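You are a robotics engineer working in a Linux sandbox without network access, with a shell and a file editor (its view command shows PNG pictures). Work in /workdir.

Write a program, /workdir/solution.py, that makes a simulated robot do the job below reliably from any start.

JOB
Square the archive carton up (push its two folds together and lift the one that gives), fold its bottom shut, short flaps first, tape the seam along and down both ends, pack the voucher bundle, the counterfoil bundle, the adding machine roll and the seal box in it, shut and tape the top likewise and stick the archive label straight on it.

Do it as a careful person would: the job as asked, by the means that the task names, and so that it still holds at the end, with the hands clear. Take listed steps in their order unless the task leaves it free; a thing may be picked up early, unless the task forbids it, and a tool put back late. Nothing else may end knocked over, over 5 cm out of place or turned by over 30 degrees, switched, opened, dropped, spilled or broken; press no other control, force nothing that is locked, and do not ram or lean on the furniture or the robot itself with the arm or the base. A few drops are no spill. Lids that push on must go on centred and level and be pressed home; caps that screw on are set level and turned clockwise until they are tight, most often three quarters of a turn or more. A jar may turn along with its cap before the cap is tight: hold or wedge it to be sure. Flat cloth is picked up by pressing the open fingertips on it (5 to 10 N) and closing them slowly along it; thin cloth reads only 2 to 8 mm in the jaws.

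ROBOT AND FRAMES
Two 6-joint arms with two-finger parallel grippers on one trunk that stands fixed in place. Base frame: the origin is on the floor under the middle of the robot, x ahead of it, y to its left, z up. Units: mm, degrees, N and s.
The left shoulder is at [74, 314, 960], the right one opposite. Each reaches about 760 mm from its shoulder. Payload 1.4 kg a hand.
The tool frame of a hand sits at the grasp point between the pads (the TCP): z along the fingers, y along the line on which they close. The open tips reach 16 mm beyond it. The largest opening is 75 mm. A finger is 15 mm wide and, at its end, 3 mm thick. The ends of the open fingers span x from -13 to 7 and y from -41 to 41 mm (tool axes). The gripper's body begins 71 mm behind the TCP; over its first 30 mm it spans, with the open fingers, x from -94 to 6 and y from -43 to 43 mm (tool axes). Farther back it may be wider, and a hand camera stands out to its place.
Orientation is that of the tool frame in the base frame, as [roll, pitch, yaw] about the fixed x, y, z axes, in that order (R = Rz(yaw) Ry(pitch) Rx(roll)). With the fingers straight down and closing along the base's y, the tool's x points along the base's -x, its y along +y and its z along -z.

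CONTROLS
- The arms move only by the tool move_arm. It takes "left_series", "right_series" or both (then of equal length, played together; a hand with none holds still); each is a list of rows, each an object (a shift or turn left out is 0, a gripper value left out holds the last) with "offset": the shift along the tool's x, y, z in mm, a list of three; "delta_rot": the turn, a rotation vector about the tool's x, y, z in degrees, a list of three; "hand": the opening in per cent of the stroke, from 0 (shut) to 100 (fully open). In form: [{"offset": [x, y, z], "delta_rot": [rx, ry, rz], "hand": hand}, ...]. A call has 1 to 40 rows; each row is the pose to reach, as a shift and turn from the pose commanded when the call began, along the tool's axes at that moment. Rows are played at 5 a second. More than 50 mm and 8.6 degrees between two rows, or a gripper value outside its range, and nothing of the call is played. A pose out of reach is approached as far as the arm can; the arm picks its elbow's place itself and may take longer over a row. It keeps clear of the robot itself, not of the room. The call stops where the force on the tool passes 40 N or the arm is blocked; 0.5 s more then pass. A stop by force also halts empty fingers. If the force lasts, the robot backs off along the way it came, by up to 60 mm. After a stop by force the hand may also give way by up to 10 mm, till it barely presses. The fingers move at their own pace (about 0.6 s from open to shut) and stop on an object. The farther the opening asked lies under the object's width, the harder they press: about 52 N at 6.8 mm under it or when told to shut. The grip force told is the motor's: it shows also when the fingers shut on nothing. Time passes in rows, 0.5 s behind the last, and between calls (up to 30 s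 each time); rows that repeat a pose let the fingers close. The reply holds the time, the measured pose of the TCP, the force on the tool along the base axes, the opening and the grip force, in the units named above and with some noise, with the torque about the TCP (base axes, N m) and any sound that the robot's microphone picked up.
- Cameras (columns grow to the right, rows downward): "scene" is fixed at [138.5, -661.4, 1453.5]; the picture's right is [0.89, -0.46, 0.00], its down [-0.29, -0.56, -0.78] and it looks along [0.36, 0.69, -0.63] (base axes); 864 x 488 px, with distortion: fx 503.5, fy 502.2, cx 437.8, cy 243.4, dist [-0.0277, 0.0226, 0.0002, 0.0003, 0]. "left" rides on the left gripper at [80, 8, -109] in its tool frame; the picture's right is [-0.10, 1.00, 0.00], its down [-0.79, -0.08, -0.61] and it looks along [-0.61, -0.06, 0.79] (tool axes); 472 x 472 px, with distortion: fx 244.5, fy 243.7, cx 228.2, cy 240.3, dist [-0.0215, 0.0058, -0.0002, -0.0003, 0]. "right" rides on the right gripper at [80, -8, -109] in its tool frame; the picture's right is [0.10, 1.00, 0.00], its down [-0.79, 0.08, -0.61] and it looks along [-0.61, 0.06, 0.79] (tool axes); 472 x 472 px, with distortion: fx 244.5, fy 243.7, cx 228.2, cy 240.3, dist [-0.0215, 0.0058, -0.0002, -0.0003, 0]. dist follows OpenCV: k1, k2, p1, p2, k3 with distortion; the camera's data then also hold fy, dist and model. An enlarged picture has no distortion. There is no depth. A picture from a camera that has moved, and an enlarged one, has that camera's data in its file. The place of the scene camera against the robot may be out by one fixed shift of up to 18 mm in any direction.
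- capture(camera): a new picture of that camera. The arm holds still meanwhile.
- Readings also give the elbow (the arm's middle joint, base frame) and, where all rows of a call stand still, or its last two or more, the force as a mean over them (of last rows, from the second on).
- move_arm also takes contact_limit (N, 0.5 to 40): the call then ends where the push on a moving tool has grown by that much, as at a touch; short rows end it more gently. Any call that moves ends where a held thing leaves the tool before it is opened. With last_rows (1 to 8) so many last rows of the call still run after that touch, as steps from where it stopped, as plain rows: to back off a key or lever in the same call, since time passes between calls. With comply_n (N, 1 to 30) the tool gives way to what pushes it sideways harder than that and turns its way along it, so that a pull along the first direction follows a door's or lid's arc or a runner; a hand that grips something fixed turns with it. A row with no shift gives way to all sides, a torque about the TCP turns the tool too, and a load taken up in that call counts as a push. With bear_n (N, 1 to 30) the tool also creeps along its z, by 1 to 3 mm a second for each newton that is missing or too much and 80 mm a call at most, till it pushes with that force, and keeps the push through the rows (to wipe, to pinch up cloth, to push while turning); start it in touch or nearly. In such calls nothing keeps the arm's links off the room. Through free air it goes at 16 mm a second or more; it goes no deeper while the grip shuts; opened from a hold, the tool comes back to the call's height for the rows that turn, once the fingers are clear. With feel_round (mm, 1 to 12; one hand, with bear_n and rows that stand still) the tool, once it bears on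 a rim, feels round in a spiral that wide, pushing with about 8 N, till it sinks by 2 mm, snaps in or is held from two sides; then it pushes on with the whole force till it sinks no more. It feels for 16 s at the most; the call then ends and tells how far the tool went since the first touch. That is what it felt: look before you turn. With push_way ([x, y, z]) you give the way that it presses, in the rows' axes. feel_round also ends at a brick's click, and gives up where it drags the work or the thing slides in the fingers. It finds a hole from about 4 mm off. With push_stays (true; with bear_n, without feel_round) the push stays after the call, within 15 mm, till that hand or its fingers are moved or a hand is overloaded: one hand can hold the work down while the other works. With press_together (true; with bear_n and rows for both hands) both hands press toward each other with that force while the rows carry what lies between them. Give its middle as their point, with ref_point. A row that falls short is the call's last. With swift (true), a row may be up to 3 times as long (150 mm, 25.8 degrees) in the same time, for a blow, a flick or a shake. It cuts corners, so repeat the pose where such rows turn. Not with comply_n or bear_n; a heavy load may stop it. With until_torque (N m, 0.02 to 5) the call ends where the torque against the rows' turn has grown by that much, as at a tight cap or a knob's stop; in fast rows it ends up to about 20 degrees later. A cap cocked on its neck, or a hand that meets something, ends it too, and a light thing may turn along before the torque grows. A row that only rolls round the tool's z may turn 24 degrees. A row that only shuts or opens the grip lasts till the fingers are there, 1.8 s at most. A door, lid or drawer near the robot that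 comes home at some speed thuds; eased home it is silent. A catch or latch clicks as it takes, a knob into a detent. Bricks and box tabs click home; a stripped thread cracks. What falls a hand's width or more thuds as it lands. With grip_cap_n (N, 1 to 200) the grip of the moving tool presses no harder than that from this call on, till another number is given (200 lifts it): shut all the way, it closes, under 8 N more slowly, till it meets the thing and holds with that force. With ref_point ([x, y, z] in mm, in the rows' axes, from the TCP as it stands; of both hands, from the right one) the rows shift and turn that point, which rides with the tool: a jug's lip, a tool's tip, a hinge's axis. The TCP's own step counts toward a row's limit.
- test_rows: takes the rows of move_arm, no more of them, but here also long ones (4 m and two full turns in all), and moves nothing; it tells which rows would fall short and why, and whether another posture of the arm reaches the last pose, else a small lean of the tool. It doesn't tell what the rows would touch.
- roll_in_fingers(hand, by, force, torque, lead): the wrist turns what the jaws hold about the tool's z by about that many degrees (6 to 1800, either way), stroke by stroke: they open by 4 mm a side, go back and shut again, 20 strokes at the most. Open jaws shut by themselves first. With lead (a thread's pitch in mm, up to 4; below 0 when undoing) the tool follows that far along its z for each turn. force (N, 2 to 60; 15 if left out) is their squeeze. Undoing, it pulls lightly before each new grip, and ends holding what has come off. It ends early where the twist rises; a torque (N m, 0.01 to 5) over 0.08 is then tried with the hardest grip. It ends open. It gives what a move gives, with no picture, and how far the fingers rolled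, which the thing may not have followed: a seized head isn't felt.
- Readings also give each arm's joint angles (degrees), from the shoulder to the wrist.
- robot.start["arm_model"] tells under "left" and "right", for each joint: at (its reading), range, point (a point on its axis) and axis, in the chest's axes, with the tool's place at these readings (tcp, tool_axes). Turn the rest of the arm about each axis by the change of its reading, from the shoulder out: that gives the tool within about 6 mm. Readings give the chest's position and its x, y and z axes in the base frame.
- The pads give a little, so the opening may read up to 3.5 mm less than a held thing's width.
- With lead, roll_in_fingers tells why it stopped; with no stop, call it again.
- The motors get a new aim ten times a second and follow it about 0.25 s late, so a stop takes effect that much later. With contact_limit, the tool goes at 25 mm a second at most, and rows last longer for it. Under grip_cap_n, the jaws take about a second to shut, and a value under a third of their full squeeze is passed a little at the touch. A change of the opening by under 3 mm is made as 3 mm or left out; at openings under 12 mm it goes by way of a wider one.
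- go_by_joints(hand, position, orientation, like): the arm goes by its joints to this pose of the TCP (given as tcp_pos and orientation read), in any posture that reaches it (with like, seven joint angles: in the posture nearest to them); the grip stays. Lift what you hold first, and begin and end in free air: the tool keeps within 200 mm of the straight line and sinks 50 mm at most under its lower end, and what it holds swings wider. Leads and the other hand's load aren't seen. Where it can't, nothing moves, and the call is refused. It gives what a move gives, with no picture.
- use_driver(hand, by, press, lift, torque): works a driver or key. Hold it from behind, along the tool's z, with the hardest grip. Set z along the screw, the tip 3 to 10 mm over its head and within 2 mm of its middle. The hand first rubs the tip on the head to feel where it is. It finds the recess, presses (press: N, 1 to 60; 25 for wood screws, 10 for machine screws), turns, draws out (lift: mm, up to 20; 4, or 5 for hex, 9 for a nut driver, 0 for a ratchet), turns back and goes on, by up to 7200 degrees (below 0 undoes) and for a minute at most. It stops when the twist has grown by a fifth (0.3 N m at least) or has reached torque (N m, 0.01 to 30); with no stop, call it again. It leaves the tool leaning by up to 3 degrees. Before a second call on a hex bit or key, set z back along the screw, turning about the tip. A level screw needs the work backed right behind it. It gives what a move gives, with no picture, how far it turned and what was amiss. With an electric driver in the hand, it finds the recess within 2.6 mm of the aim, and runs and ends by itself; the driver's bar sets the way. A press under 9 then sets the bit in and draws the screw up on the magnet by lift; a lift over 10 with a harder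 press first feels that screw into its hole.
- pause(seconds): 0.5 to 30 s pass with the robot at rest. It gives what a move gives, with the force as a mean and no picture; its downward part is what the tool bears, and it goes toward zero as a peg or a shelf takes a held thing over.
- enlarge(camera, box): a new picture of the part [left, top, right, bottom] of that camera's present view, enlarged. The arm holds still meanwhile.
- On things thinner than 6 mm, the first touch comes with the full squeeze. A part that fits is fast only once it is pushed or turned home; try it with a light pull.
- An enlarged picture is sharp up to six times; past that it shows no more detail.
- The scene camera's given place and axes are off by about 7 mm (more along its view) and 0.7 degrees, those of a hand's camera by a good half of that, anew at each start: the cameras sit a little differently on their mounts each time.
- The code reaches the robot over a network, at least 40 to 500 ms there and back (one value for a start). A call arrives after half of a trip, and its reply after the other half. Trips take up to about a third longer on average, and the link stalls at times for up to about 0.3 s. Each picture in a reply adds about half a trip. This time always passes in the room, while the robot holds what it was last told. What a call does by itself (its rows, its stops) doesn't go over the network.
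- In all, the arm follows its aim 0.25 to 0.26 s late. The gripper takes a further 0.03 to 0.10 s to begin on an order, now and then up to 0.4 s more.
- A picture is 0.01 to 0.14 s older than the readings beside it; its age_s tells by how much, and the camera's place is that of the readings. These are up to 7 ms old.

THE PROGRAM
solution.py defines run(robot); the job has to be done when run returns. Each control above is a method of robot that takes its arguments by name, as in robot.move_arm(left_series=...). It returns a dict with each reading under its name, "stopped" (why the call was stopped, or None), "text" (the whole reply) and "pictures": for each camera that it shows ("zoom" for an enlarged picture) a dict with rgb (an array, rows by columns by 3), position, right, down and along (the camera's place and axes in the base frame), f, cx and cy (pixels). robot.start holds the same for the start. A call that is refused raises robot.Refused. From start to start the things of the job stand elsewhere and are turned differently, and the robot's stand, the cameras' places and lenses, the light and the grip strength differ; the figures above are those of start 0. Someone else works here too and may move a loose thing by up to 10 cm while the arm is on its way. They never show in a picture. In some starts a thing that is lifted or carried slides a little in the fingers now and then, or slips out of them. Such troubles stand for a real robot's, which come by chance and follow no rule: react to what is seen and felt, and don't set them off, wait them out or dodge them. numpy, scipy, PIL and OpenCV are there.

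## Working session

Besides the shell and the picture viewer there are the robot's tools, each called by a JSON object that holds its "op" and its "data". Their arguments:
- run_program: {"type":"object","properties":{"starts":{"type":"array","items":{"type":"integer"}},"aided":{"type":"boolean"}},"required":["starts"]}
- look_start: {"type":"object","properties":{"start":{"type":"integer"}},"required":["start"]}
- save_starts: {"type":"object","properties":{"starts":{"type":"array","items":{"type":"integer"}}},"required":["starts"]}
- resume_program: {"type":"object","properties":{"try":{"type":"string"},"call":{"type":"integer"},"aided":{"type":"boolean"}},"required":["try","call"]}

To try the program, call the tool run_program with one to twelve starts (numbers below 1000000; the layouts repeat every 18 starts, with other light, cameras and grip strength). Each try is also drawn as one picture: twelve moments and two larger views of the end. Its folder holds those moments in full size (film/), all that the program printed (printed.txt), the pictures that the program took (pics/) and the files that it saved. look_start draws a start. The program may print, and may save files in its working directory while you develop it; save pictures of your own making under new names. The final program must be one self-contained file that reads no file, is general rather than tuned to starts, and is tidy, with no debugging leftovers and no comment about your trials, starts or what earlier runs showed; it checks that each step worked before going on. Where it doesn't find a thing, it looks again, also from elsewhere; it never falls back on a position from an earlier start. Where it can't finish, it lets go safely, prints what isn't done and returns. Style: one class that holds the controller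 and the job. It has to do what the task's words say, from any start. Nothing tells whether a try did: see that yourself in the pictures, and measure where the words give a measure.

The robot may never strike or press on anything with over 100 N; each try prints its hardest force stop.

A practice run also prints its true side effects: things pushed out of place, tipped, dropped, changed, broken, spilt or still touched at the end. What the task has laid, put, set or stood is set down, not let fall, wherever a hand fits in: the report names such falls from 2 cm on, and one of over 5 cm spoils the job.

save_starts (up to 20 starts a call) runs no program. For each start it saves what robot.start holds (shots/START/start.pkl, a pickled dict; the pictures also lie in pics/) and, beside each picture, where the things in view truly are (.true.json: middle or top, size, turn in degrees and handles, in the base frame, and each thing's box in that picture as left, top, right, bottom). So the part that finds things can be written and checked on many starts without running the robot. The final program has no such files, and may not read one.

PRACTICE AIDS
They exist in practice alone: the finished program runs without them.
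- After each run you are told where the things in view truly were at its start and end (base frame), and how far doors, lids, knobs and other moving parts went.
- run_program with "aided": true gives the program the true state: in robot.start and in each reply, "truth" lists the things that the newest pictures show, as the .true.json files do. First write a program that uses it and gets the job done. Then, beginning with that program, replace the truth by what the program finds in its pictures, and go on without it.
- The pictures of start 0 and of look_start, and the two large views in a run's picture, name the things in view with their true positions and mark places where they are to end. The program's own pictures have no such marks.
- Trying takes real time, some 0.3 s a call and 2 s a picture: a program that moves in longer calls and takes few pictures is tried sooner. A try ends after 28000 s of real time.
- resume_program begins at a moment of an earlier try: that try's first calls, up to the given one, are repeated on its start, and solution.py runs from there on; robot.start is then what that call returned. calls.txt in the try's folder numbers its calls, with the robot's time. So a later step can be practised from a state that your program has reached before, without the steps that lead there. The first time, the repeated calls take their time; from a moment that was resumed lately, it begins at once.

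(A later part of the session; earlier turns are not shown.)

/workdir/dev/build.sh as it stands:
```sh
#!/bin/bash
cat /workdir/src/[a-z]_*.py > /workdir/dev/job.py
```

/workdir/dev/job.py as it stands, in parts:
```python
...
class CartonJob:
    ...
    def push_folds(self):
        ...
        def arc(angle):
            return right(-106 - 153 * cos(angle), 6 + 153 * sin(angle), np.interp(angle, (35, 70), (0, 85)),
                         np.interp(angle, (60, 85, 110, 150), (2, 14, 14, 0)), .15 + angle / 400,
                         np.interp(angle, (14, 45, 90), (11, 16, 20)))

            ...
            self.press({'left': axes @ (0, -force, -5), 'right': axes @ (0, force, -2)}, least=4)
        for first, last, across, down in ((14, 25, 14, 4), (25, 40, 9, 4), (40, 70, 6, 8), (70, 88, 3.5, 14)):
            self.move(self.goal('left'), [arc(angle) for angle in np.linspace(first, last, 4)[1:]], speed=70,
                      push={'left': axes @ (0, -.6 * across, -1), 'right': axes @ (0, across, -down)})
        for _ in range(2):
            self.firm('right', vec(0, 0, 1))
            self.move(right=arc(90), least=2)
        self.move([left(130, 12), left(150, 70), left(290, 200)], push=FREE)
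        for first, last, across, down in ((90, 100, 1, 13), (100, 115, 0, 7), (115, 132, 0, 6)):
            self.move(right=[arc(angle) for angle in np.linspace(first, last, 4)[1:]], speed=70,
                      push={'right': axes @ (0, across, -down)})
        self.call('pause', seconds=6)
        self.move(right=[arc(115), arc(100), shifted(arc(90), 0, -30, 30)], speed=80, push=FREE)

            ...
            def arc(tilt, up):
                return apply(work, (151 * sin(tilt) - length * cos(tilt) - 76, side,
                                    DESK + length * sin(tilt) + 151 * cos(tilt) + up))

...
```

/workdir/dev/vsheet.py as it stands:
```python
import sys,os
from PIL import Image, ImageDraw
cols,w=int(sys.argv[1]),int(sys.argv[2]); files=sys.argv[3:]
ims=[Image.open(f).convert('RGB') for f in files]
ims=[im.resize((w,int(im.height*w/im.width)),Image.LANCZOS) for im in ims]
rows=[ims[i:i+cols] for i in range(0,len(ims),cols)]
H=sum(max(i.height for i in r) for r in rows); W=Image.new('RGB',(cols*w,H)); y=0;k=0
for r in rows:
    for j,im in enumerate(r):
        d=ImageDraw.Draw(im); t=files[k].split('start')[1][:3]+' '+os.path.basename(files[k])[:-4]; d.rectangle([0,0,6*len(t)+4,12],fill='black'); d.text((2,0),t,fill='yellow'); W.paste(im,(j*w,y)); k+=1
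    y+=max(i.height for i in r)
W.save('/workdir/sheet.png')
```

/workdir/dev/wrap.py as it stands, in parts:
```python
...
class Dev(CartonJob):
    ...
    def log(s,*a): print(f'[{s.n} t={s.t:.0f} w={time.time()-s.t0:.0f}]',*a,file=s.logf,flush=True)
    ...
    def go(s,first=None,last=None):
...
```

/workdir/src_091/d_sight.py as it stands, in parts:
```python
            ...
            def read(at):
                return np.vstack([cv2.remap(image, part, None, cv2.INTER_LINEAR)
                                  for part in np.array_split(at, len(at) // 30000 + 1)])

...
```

```bash
cd /workdir && sed -n 1,135p src/d_sight.py; sed -n '/def run/,$p' src/g_tape.py; cat runs/109_start217/printed.txt; ls runs/109_start217/pics | tr '\n' ' '
```

```text
    # ------------------------------------------------------------------ finding things

    def likeness(self, shots, shape, p, moves, step):
        """How well the pictures show the shape at the pose p after each of these moves (x, y, z, yaw): 0 to 1."""
        turns, which = np.unique(moves[:, 3], return_inverse=True)
        turns = np.array([p[:3, :3] @ rot(z=yaw) for yaw in turns])
        centres = apply(p, moves[:, :3])
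        size = np.ptp(corners(shape), axis=0).max()
        sums, counts = np.zeros((2, len(moves))), np.zeros((2, len(moves)))
        for shot in shots:
            blur = np.clip(.5 * step * shot.lens[0, 0] / np.linalg.norm(shot.pose[:3, 3] - p[:3, 3]), .6, 12)
            image = cv2.GaussianBlur(shot.rgb.astype(np.float32), (0, 0), blur) / self.white[shot.camera]
            image = np.dstack([image, shot.free.astype(np.float32)])

            def pixels(points):
                places = np.einsum('tij,nj->tni', turns, points)[which] + centres[:, None]
                return project(shot, places).astype(np.float32)

            edges, spots = samples(shape, apply(inverse(p), shot.pose[:3, 3]), size / (8 if step > 2 else 20))
            if not len(edges) or not len(spots):
                continue
            at = pixels(edges[:, :3])
            across = (pixels(edges[:, :3] + edges[:, 3:]) - at)[..., ::-1] * np.float32([1, -1])
            across *= (.6 + blur) / (np.linalg.norm(across, axis=2, keepdims=True) + 1e-6)
            a, b, inside = (cv2.remap(image, where, None, cv2.INTER_LINEAR)
                            for where in (at + across, at - across, pixels(spots[:, :3])))
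            contrast = np.linalg.norm((a - b)[..., :3], axis=2)
            tint = np.log(inside[..., :3] + .03) - np.log(spots[:, 3:] + .03)
            shade = tint.mean(2, keepdims=True)
            fit = np.exp(-(((tint - shade) / .17) ** 2).sum(2) - (shade[..., 0] / .9) ** 2)
            for i, (value, free) in enumerate(((contrast / (contrast + .15), a[..., 3] * b[..., 3]),
                                               (fit, inside[..., 3]))):
                sums[i] += (value * free).mean(1)
                counts[i] += free.mean(1)
        return (.65, .35) @ (sums / (counts + .15)) * np.clip(counts[0] / .45, 0, 1)

    def locate(self, shots, shape, guess, reach=25, turn=10, lift=0):
        """The pose near the guess at which the pictures show the shape best, and how well they do."""
        radius = np.linalg.norm(corners(shape)[:, :2], axis=1).max()

        def search(p, step, *spans):
            grids = (np.linspace(-span, span, 2 * int(np.ceil(span / unit_step - .01)) + 1)
                     for span, unit_step in zip(spans, (step, step, step, np.degrees(1.5 * step / radius))))
            moves, found = np.array(list(itertools.product(*grids))), []
            scores = np.concatenate([self.likeness(shots, shape, p, part, step)
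                                     for part in np.array_split(moves, len(moves) // 3000 + 1)])
            while scores.max() > -1 and len(found) < 4:
                best = moves[scores.argmax()]
                found.append((p @ frame(*best), scores.max()))
                scores[np.linalg.norm(moves[:, :2] - best[:2], axis=1) < 2.5 * step] = -1
            return found

        step = np.clip(reach / 8, 3, min(radius / 5, 13))
        found = search(guess, step, reach, reach, lift, turn)
        while step > .7:
            spans = step, step, step * (lift > 0), np.degrees(1.5 * step / radius) * (turn > 0)
            step /= 2 if step < 5 else 2.5
            found = sorted((search(p, step, *spans)[0] for p, _ in found), key=lambda item: -item[1])
            found = found[:3 if step > 2.5 else 1]
        return found[0]

    def level(self, shots, height):
        """Shift the frame in which the arms and cameras were calibrated up by height."""
        for arm in self.arms.values():
            arm.base = arm.base + (0, 0, height)
        told = self.scene.shot.told
        self.scene.mount = inverse(told) @ shifted(told @ self.scene.mount, z=height)
        for shot in shots:
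            self.place_picture(shot)

    def search(self, shots, options, turn):
        """Which of these (shape, pose) the pictures show, there or a hand's width off: (score, index, pose)."""
        found = []
        for index, (shape, guess) in enumerate(options):
            for reach, most, doubt in ((24, 12, 0), (120, 180, .03)):
                p, score = self.locate(shots, shape, guess, reach, min(turn, most))
                found.append((score - doubt, index, p))
        return max(found, key=lambda item: item[0])

    def hide_behind_carton(self, shots, place):
        """Do not use the scene camera's pixels where the carton stands in front of a place."""
        centre, half = self.obstacles['carton']
        box = apply(centre, half * list(itertools.product((-1, 1), repeat=3)))
        for shot in shots:
            if shot.camera == 'scene' and np.diff(cdist([shot.pose[:3, 3]], [centre[:3, 3], place])) > 50:
                cv2.fillConvexPoly(shot.free, cv2.convexHull(project(shot, box).round().astype(np.int32)), 0)

    def viewpoints(self, hands, centre, distance, attempt):
        """Postures with room round them from which the hands' cameras see a place; others at each attempt."""
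        postures, others = {}, None
        for hand in hands:
            options = (pose(leaning(-SIDE[hand] * (heading + (0, -22, 18)[attempt % 3]), lean), centre,
                            (15, 0, distance * part - 109))
                       for part in (1, .85, 1.15) for lean in (48, 38, 58, 28) for heading in (62, 45, 25, 80, 0))
            view = self.best(options, lambda p: self.strain(hand, [p], 25, 0, others), 3)
            postures[hand] = self.posture(hand, view)[0]
            others = self.balls(hand, postures[hand], 0)
        return postures

    def find(self, name, options, hands=HANDS, turn=25, shots=None):
        """Look for a thing, from several sides if need be; note where it is, and tell which (shape, pose) it has."""
        guess, seen = options[0][1], []
        points = np.vstack([apply(p, corners(shape)) for shape, p in options])
        centre, radius = (points.min(0) + points.max(0)) / 2, np.linalg.norm(np.ptp(points, axis=0)) / 2
        self.add_obstacle(name, guess, apply(inverse(guess), points))
        for attempt in range(4):
            if attempt or not shots:
                distance = np.clip(2.1 * radius + 40 * attempt, 280, 400)
                postures = self.viewpoints(hands, centre, distance, attempt)
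                if not self.attempt(self.travel, *map(postures.get, HANDS), SHUT):
                    continue
                shots = [self.capture(hand) for hand in hands] + self.enlarge(centre, radius + 120)
            if 'carton' in self.obstacles:
                self.hide_behind_carton(shots, centre)
            score, index, p = self.search(shots, options, turn)
            expected = any((apart(p, other) < (8, 5)).all() for other in [options[index][1], *seen])
            seen.append(p)
            if score + .06 * expected > {'carton': .32, 'label': .55}.get(name, .37):
                self.places[name], self.shapes[name], self.latest = p, options[index][0], shots
                self.add_obstacle(name, p, corners(self.shapes[name]))
                return index
        raise RuntimeError(f'the {name} is not to be seen')

    def look_round(self):
        """Calibrate, find all things of the job and choose the place of work between them."""
        shots = self.survey()
        leaflet = self.calibrate(shots)
        shots = [shots[i] for i in (0, 1, 2, 3, 4, 5, 6, 7, 10, 11, -2, -1)]
        label = self.locate(shots, LABEL_SHAPE, frame(405, -375, 834), 190, 10)[0]
        label = self.locate(shots, LABEL_SHAPE, label, 12, 4, 18)[0]
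        self.level(shots, 840 - label[2, 3])
        leaflet = self.locate(shots, LEAFLET_SHAPE, shifted(leaflet, z=840 - label[2, 3]), 200, 3)[0]
        self.add_obstacle('leaflet', leaflet, ((-210, -160, -20), (210, 151, 0)))
        self.add_obstacle('desk', frame(), ((250, -1000, 600), (1200, 1000, DESK)))
    def run(self):
        steps = self.steps()
        for i, (name, step) in enumerate(steps):
            try:
                step()
            except (RuntimeError, self.robot.Refused) as trouble:
                print(f'Could not {name}: {trouble}. Not done:', ', '.join(name for name, _ in steps[i:]))
                self.let_go()
                break
        for hand in HANDS:
            self.attempt(self.put_back, hand)
        any(self.attempt(self.travel, PARKED, PARKED) for _ in range(2))

Trouble: a long flap does not give
Trouble: a long flap does not give
Trouble: a long flap does not give
Trouble: a long flap does not give
Could not fold its bottom shut: the flaps do not stay down. Not done: fold its bottom shut, tape its bottom, turn it over, pack the goods, fold its top shut, tape its top, stick the label on
000_left.json 000_left.png 000_right.json 000_right.png 000_scene.json 000_scene.png 005_left.json 005_left.png 006_right.json 006_right.png 009_left.json 009_left.png 010_right.json 010_right.png 012_left.json 012_left.png 013_right.json 013_right.png 016_left.json 016_left.png 017_right.json 017_right.png 018_zoom.json 018_zoom.png 019_zoom.json 019_zoom.png 022_left.json 022_left.png 023_right.json 023_right.png 026_left.json 026_left.png 027_right.json 027_right.png 028_zoom.json 028_zoom.png 029_zoom.json 029_zoom.png 031_left.json 031_left.png 032_right.json 032_right.png 035_left.json 035_left.png 036_right.json 036_right.png 039_left.json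 039_left.png 040_right.json 040_right.png 041_zoom.json 041_zoom.png 054_left.json 054_left.png 055_right.json 055_right.png 056_zoom.json 056_zoom.png 085_left.json 085_left.png 086_right.json 086_right.png 087_zoom.json 087_zoom.png 098_left.json 098_left.png 099_right.json 099_right.png 100_zoom.json 100_zoom.png 114_left.json 114_left.png 115_right.json 115_right.png 116_zoom.json 116_zoom.png 134_left.json 134_left.png 135_right.json 135_right.png 136_zoom.json 136_zoom.png 150_left.json 150_left.png 151_right.json 151_right.png 152_zoom.json 152_zoom.png 167_left.json 167_left.png 168_right.json 168_right.png 169_zoom.json 169_zoom.png 182_left.json 182_left.png 183_right.json 183_right.png 184_zoom.json 184_zoom.png 204_left.json 204_left.png 205_right.json 205_right.png 206_zoom.json 206_zoom.png 219_left.json 219_left.png 220_right.json 220_right.png 221_zoom.json 221_zoom.png 238_left.json 238_left.png 239_right.json 239_right.png 240_zoom.json 240_zoom.png 
```

```bash
cd /workdir && P=runs/109_start217/pics; python dev/vsheet.py 5 380 $P/085_left.png $P/086_right.png $P/087_zoom.png $P/098_left.png $P/099_right.png $P/100_zoom.png $P/114_left.png $P/115_right.png $P/116_zoom.png $P/136_zoom.png; cat dev/wrap.py; cat dev/res.sh
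```

```text
"""dev wrapper: logging, truth, saved pictures, resume"""
import sys,os,pickle,copy,time,traceback
sys.path.insert(0,'/workdir/dev')
from job import *
from PIL import Image
np.set_printoptions(suppress=True,linewidth=170,precision=1)
class Dev(CartonJob):
    heard=''
    def __init__(s,robot,resume=None):
        s.n=0; s.t=0; s.truth={}; s.logf=open('log.txt','w'); s.shots=[]; s.finds=[]; s.hist={}; s.t0=time.time()
        if resume:
            d=pickle.load(open(f'/workdir/runs/{resume[0]}/state.pkl','rb'))
            s.__dict__.update(d[resume[1]]); s.hist={k:v for k,v in d.items() if k<=resume[1]}; s.robot=robot; s.note(robot.start)
        else: super().__init__(robot)
    def log(s,*a): print(f'[{s.n} t={s.t:.0f} w={time.time()-s.t0:.0f}]',*a,file=s.logf,flush=True)
    def mark(s,tag=''):
        s.hist[s.n]=copy.deepcopy({k:v for k,v in s.__dict__.items() if k not in('robot','logf','hist','shots','t0','finds','latest')}); s.log('MARK',tag)
        pickle.dump(s.hist,open('state.pkl','wb'))
    def close(s):
        s.mark('END'); pickle.dump(s.shots,open('shots.pkl','wb')); pickle.dump(s.finds,open('finds.pkl','wb'))
    def note(s,r):
        super().note(r); s.t=r.get('time',s.t)
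        for t in r.get('truth') or []: s.truth[t['name'].replace('archive carton ','')]=dict(t,n=s.n)
    def call(s,name,**kw):
        s.n+=1
        try: r=super().call(name,**kw)
        except RuntimeError as e: s.log('STOP',name,str(e)[:200]); s.status(); raise
        except Exception as e: s.n-=1; s.log('REFUSED',name,e); raise
        extra=[l for l in r['text'].split('\n') if not l.startswith(('left_','right_','time','chest','left joints','right joints','taken')) and 'times; it has' not in l and not l.startswith('stops so far')]
        if r['stopped'] or extra: s.log(name,'STOP' if r['stopped'] else '',extra or r['stopped'])
        return r
    def read_picture(s,camera,picture):
        p=super().read_picture(camera,picture); p.n=s.n; p.truth=copy.deepcopy(s.truth); s.shots.append(p); return p
    def status(s,tag='',hs=HANDS):
        for h in ([hs] if isinstance(hs,str) else hs):
            a=s.arms[h]; s.log(tag,h[0],'p',s.where(h)[:3,3],'lag',s.goal(h)[:3,3]-s.where(h)[:3,3],round(apart(s.goal(h),s.where(h))[1],1),'F',a.force,'op',a.opening)
    def angles(s,tag=''):
        t=s.truth.get('archive carton',{})
        s.log(tag,'carton',t.get('centre'),t.get('yaw'),t.get('tilt'),t.get('n'),' '.join(k.replace(' flap','').replace(' bottom','B').replace(' top','T').replace(' wall','W')+'=%d'%v['now']+('' if v['n']==s.n else '?') for k,v in sorted(s.truth.items()) if 'now' in v and 'drawer' not in k))
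    def find(s,name,options,*a,**k):
        i=super().find(name,options,*a,**k); p=s.places[name]
        t=s.truth.get({'carton':'archive carton','label':'archive label','gun':'red tape gun'}.get(name,name))
        if t:
            c=vec(*t['centre']); y=t['yaw']
            if name=='carton' and p[2,3]<760 and 'back wall' in s.truth:
                b=s.truth['back wall']; t=dict(t,n=b['n']); c=vec(*b['centre'])+p[:3,1]*150
            if name=='carton' and 790<c[2]<890: c=min((c+rot(z=y+k*90)@vec(76,0,0) for k in (1,3)),key=lambda v:np.linalg.norm((v-p[:3,3])[:2]))
            if name=='gun': p=p@frame(-141,51)
            s.log('FOUND',name,i,p[:3,3],round(yaw_of(p),1),'err',(p[:3,3]-c)[:2],round((yaw_of(p)-y+45)%90-45,1),'age',s.n-t['n'])
        if name=='carton': s.angles()
        return i
    def search(s,shots,options,turn):
        r=super().search(shots,options,turn); s.log('score %.2f'%r[0],r[1],'from guess',apart(r[2],options[r[1]][1]))
        s.finds.append((s.n,[h.n for h in shots],options,turn,r)); return r
    def let_go(s):
        s.log('TROUBLE',traceback.format_exc().strip().split('\n')[-1][:200],[(x.name,x.lineno) for x in traceback.extract_tb(sys.exc_info()[2])[1:4]]); super().let_go()
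    def take_label(s,d):
        super().take_label(d); h=s.places['label in hand']; s.log('HELD',h[:3,3],h[:3,0]*100)
    def tape_marks(s):
        r=super().tape_marks(); s.log('TAPE',np.fmax.reduce(r)*100); return r
    def locate(s,*a,**k):
        r=super().locate(*a,**k); s.top=max(getattr(s,'top',0),r[1]); return r
    def gun_in_hand(s,before):
        s.top=0; g=super().gun_in_hand(before); d=GUN_GRASP@g@inverse(before)@inverse(GUN_GRASP); s.grasp_now=GUN_GRASP@before@inverse(g)
        s.log('SLIDE roller',d[:3,3],'turn',rotvec(d[:3,:3])[1].round(),'score %.2f'%s.top); return g
    def move(s,*a,**k):
        f=sys._getframe(1)
        while f.f_code.co_name in('press','approach','roll','dab','lift'): f=f.f_back
        try: super().move(*a,**k)
        finally:
            hs=[h for i,h in enumerate(HANDS) if k.get(h) is not None or len(a)>i and a[i] is not None]
            s.log(f'{f.f_code.co_name}:{f.f_lineno}',*[f"{h[0]} p{s.where(h)[:3,3].round()} lag{(s.goal(h)[:3,3]-s.where(h)[:3,3]).round()} F{s.arms[h].force.round()} o{s.arms[h].opening:.0f} d{apart(s.arms[h].command,s.read_pose(h,s.arms[h].q))[0]:.0f}" for h in hs],
                  *(['R',(inverse(s.places['carton']@frame(z=LID))@s.where('right')@inverse(getattr(s,'grasp_now',GUN_GRASP)))[:3,3].round()] if f.f_code.co_name=='lay_tape' and hs==['right'] else []))
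            if f.f_code.co_name not in('lay_tape','grasp','stow','take_gun','put_back','stick_label','take_label'): s.angles('   ')
    def travel(s,*a,**k):
        t=s.t; q0=both(lambda h:s.arms[h].q)
        try: super().travel(*a,**k)
        finally: s.log('travel',sys._getframe(1).f_code.co_name,'%.0fs'%(s.t-t),*[f"{h[0]} p{s.where(h)[:3,3].round()} q{s.arms[h].q.round()} dq{abs(s.arms[h].goal_q-s.arms[h].q).max():.0f}" for h in HANDS if abs(q0[h]-s.arms[h].q).max()>1])
    def pack_good(s,name): s.mark(name); super().pack_good(name)
    def take_gun(s): s.mark('take_gun'); super().take_gun()
    def go(s,first=None,last=None):
        steps=s.steps(); names=[f.__name__ for _,f in steps]; done=[]
        try:
            for n,f in steps[names.index(first) if first else 0:names.index(last)+1 if last else None]:
                s.mark(f.__name__); f(); done.append(f.__name__)
            s.travel(PARKED,PARKED)
        except Exception as e:
            s.log('FAIL',traceback.format_exc()); print('FAIL in',f.__name__,repr(e)[:150])
        finally: s.close()
class Fake:
    """dry run: perfect arms, blank pictures"""
    class Refused(Exception): pass
    def __init__(s,start=16):
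        s.start=pickle.load(open(f'/workdir/shots/{start}/start.pkl','rb')); s.pics=s.start['pictures']; s.k=CartonJob(s); s.t=0
        s.q=both(lambda h:s.k.arms[h].q); s.op=both(lambda h:75.); s.cmd=both(lambda h:s.k.arms[h].command)
        s.told=both(lambda h:s.k.read_picture(h,s.pics[h]).told)
        for a in s.k.arms.values(): a.flex=0
    def rep(s):
        r={'stopped':None,'text':'time','time':s.t,'pictures':{}}
        for h in HANDS: r.update({h+'_tcp_pos':0,h+'_joint angles':np.insert(s.q[h],2,0),h+'_wrist_force':[0,0,0],h+'_opening':s.op[h]})
        return r
    def move_arm(s,**kw):
        for h in HANDS:
            if h+'_series' in kw:
                prev=M0=s.cmd[h]; n=len(kw[h+'_series']); assert n<=40
                for row in kw[h+'_series']:
                    cur=M0@pose(rot(*row['delta_rot']),row['offset']); g=apart(prev,cur); prev=cur; assert g[0]<=50 and g[1]<=8.6,g
                    s.q[h]=s.k.inverse_kinematics(h,cur,s.q[h])[0]; s.op[h]=row.get('hand',s.op[h]/.75)*.75
                s.cmd[h]=cur
        s.t+=n/5+.8
        return s.rep()
    def go_by_joints(s,hand,position,orientation,like):
        s.cmd[hand]=pose(Rotation.from_euler('xyz',orientation,degrees=True).as_matrix(),position); return s.rep()
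    def pause(s,seconds): s.t+=seconds; return s.rep()
    def capture(s,camera):
        C=s.k.read_pose(camera,s.q[camera])@s.told[camera]; s.t+=.5
        return {'stopped':None,'text':'taken','pictures':{camera:dict(s.pics[camera],position=C[:3,3],right=C[:3,0],down=C[:3,1],along=C[:3,2])}}
    def enlarge(s,camera,box): s.t+=.5; return {'stopped':None,'text':'taken','pictures':{'zoom':s.pics[camera]}}
#!/bin/bash
# res.sh run call first last
cat > /workdir/solution.py <<F
import sys
sys.path.insert(0,'/workdir/dev')
from wrap import *
def run(robot):
    Dev(robot,('$1',$2)).go('$3',${4:+'$4'})
F
bash /workdir/dev/build.sh
```

View /workdir/sheet.png

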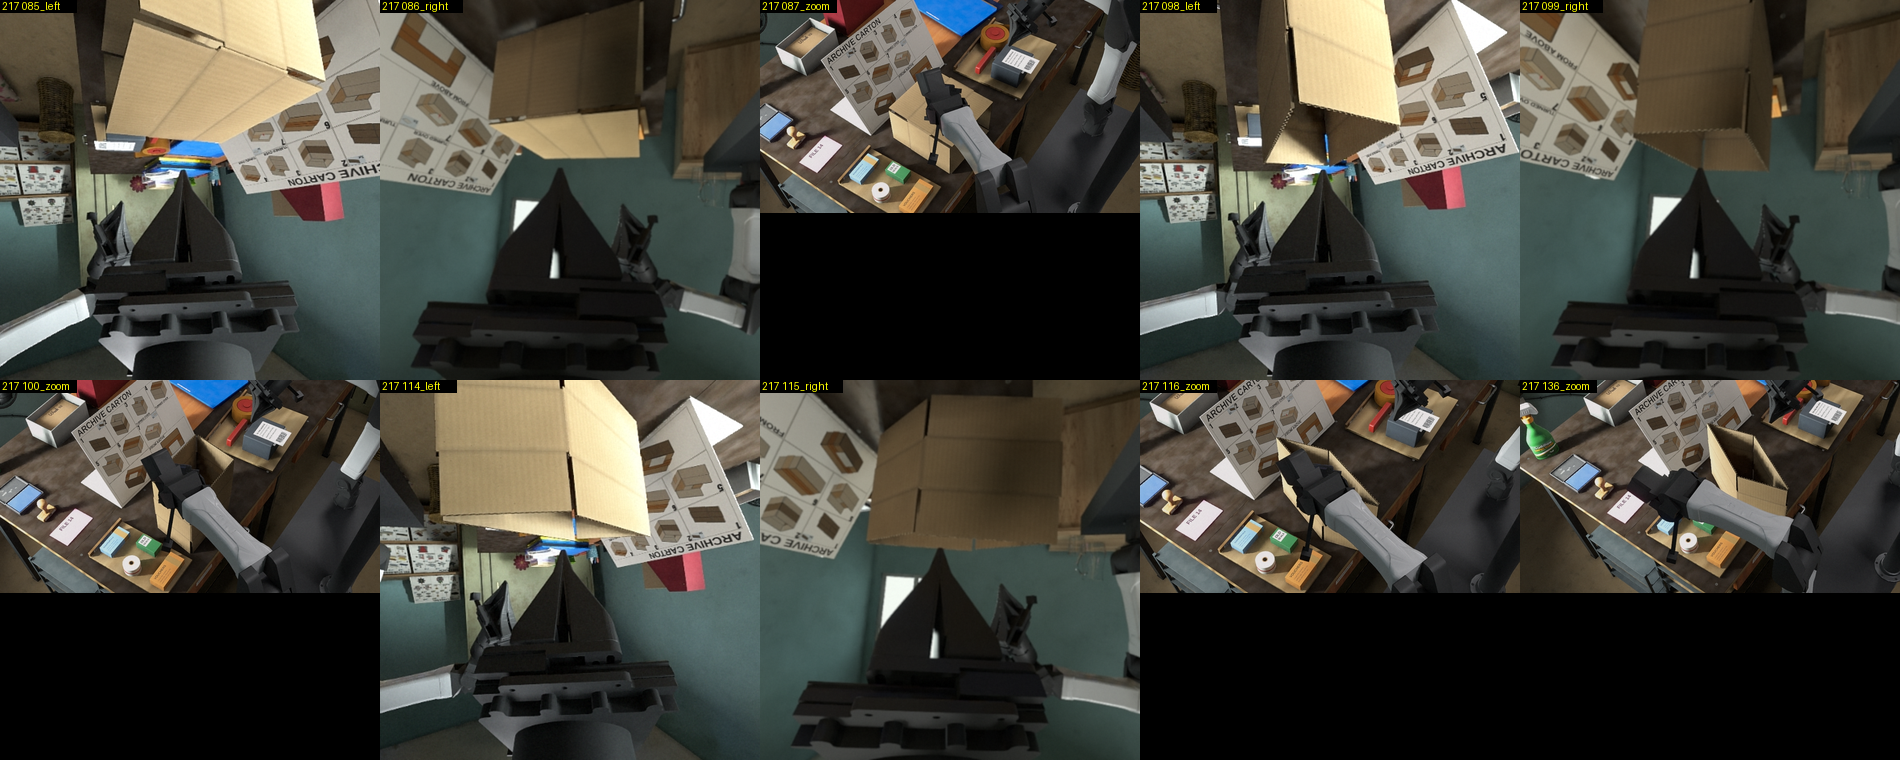

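```bash
cd /workdir && grep -h -B0 -A400 "MARK square_up" runs/110_start217/log.txt | grep -E "MARK|FOUND carton|^\[[0-9]+ t=[0-9]+ w=[0-9]+\]  carton" | head -14 | cut -c1-230; sed -n '/def steps/,/def run/p' src/g_tape.py; ls runs | tail -8; sed -n 20,75p src/a_head.py
```

```text
[30 t=45 w=105] MARK square_up
[34 t=78 w=130] FOUND carton 0 [461.1 -54.4 750. ] 4.4 err [-11.3   1. ] -0.6 age 0
[34 t=78 w=130]  carton [472.0, -55.0, 752.0] -85.0 0 34 backB=0 backT=0? backW=178 frontB=0 frontT=0 leftB=0 leftT=0 leftW=2 rightT=0? rightW=2?
[46 t=96 w=152] FOUND carton 0 [478.5 -63.3 750. ] -0.7 err [-10.3   1.7] 0.3 age 0
[46 t=96 w=152]  carton [489.0, -65.0, 752.0] -91.0 0 46 backB=0 backT=0? backW=178 frontB=0 frontT=0? leftB=0 leftT=0 leftW=2 rightT=0 rightW=2?
[71 t=144 w=215] FOUND carton 0 [475.2 -57.6 827. ] -2.4 err [-7.8  2.4] 0.6 age 0
[71 t=144 w=215]  carton [483.0, -60.0, 752.0] -93.0 0 71 backB=0 backT=0 backW=89 frontB=0? frontT=0? leftB=0 leftT=0 leftW=90 rightB=0 rightT=0? rightW=90
[71 t=144 w=215] MARK stand_tube
[82 t=173 w=250] FOUND carton 0 [440.  -46.1 871.3] -0.7 err [-5.   1.3] 0.3 age 0
[82 t=173 w=250]  carton [369.0, -46.0, 871.0] -91.0 90 82 backB=1 backT=0? backW=87 frontB=0 frontT=0? leftB=0 leftT=0 leftW=92 rightB=0 rightT=0 rightW=92
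[82 t=173 w=250] MARK fold_bottom
[96 t=196 w=284] FOUND carton 0 [441.1 -47.2 871.3] -0.5 err [-3.9  2.1] 0.5 age 0
[96 t=196 w=284]  carton [369.0, -48.0, 871.0] -91.0 90 96 backB=1 backT=0? backW=88 frontB=0 frontT=1? leftB=90 leftT=0 leftW=91 rightB=91 rightT=0 rightW=91
[97 t=203 w=288] MARK END
    def steps(self):
        return (('look round', self.look_round), ('square the carton up', self.square_up),
                ('stand it on its top', self.stand_tube), ('fold its bottom shut', self.fold_bottom),
                ('tape its bottom', self.tape_bottom), ('turn it over', self.turn_over), ('pack the goods', self.pack),
                ('fold its top shut', self.fold_top), ('tape its top', self.tape_top),
                ('stick the label on', self.stick_label))

    def run(self):
109_start222
110_start217
111_start217
112_start217
113_start217
114_start217
115_start217
116_start217
SHUT = dict.fromkeys(HANDS, 0)
FREE = dict.fromkeys(HANDS, (0, 0, 0))
TIP = (0, 0, 14)

# Arm: degrees per N m that the servos give and that the links bend unseen by the readings; the gears' play.
GIVE = np.degrees(1 / np.array([80, 80, 80, 12, 10.5, 10]))
FLEX = np.array([0, .055, .05, .3, .5, 0])
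PLAY = np.array([0, 0, 0, .18, .14, 0])
# The arm is unsteady with its elbow straighter than this.
LEAST_ELBOW = 32
POSTURES = ([0, 40, 90, 0, 90, 0], [0, 40, 90, 0, 90, 90], [0, 40, 90, 0, 90, -90],
            [0, 60, 60, -40, 30, 0], [0, 60, 60, -40, 150, 0])
PARKED = np.array([-15., 10, 100, 65, 90, 0])
# Postures from which either arm sees the desk.
SURVEY = ([41, -14, 87, 79, 117, 90], [-42, 39, 85, 84, 28, 90], [-53, 19, 109, 81, 27, 58],
          [64, -18, 131, 76, 154, -42], [-7, 9, 148, -65, 55, -53], [-54, -23, 104, 68, 26, -90],
          [-20, 20, 103, 79, 35, -111], [5, 20, 95, 62, 90, 0])
# Balls (x, y, z, radius) that fill a finger and the gripper's body, in the tool frame.
FINGER = np.array([[2, 0, 11, 4], [0, 0, -2, 7], [-2, 0, -18, 9], [-20, 0, -16, 7], [-4, 0, -38, 11],
                   [-26, 0, -38, 11], [-46, 0, -38, 9], [-70, 0, -54, 11]], float)
PALM = np.array([[x, y, -77, 17] for x in (-77, -43, -9) for y in (-28, 0, 28)]
                + [[-44, 0, z, 30] for z in (-110, -140, -170)] + [[-44, y, -108, 12] for y in (-38, 38)]
                + [[84, 0, -116, 20], [55, 0, -116, 10], [30, 0, -118, 10], [5, 0, -120, 10]], float)
# What a hand holds, in the tool frame: balls that fill it, its weight and where that acts, and its working point.
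# It was taken at the pose rest.
Load = namedtuple('Load', 'name balls weight middle contact rest')
NO_LOAD = Load(None, np.zeros((0, 4)), 0, (0, 0, 0), (0, 0, 12), None)

DESK, BOARD = 750, 762
# Heights of the carton's middle: lying, standing on its open flaps, and standing on its shut bottom.
LYING, ON_FLAPS, UPRIGHT = DESK + 77, DESK + 121.3, DESK + 47.3
LID = 47.3
# An end of the carton: how far its (short, long) flaps are folded.
OPEN, HALF_FOLDED, FOLDED, TAPED = (0, 0), (90, 0), (90, 50), (90, 90)
# Colours as parts of the leaflet's white.
WHITE, TAN, TAPE, RED = (1.15, 1.19, 1.24), (.86, .74, .57), (.86, .6, .26), (.9, .31, .28)
GOODS = {'voucher bundle': ((112, 50, 28), (1.08, .78, .45)), 'counterfoil bundle': ((96, 44, 24), (.72, .86, 1.02)),
         'adding machine roll': ((53, 53, 38), WHITE), 'seal box': ((70, 40, 30), (.48, .77, .55))}
# Where the hand sets them down in the carton (x, y, height over its floor), and how it leans there.
BERTHS = dict(zip(GOODS, ((33, -4, 0, 10), (-25, -4, 0, -6), (31, 2, 28, 8), (-25, -3, 24, -5))))


def vec(*values):
    return np.array(values, float)


def unit(v):
    v = np.asarray(v, float)
    return v / np.linalg.norm(v, axis=-1, keepdims=True)


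def cross(a, b):
    return vec(a[1] * b[2] - a[2] * b[1], a[2] * b[0] - a[0] * b[2], a[0] * b[1] - a[1] * b[0])


def sin(degrees):
```

```bash
cd /workdir && bash dev/build.sh && python - <<'E'
s=open('dev/job.py').read()
old="((90, 100, 1, 13), (100, 115, 0, 7), (115, 132, 0, 6))"
assert old in s
s=s.replace(old,"((90, 100, 1, 13), (100, (100 + self.over) / 2, 0, 7), ((100 + self.over) / 2, self.over, 0, 6))")
s=s.replace("[arc(115), arc(100), shifted","[arc((100 + self.over) / 2), arc(100), shifted")
open('dev/job.py','w').write(s)
E
cat > solution.py <<'F'
import sys,os,fcntl
sys.path.insert(0,'/workdir/dev')
from wrap import *
OVER=[112,116,120,124,128,140,146,122]
def run(robot):
    with open('/workdir/dev/counter','a+') as f:
        fcntl.flock(f,fcntl.LOCK_EX); f.seek(0); k=len(f.read()); f.write('x')
    d=Dev(robot); d.over=OVER[k%len(OVER)]; print('over',d.over); d.log('OVER',d.over)
    d.go(None,'fold_bottom')
F
rm -f dev/counter; python -c "import ast;ast.parse(open('dev/job.py').read())"
```

```text
(no output)
```

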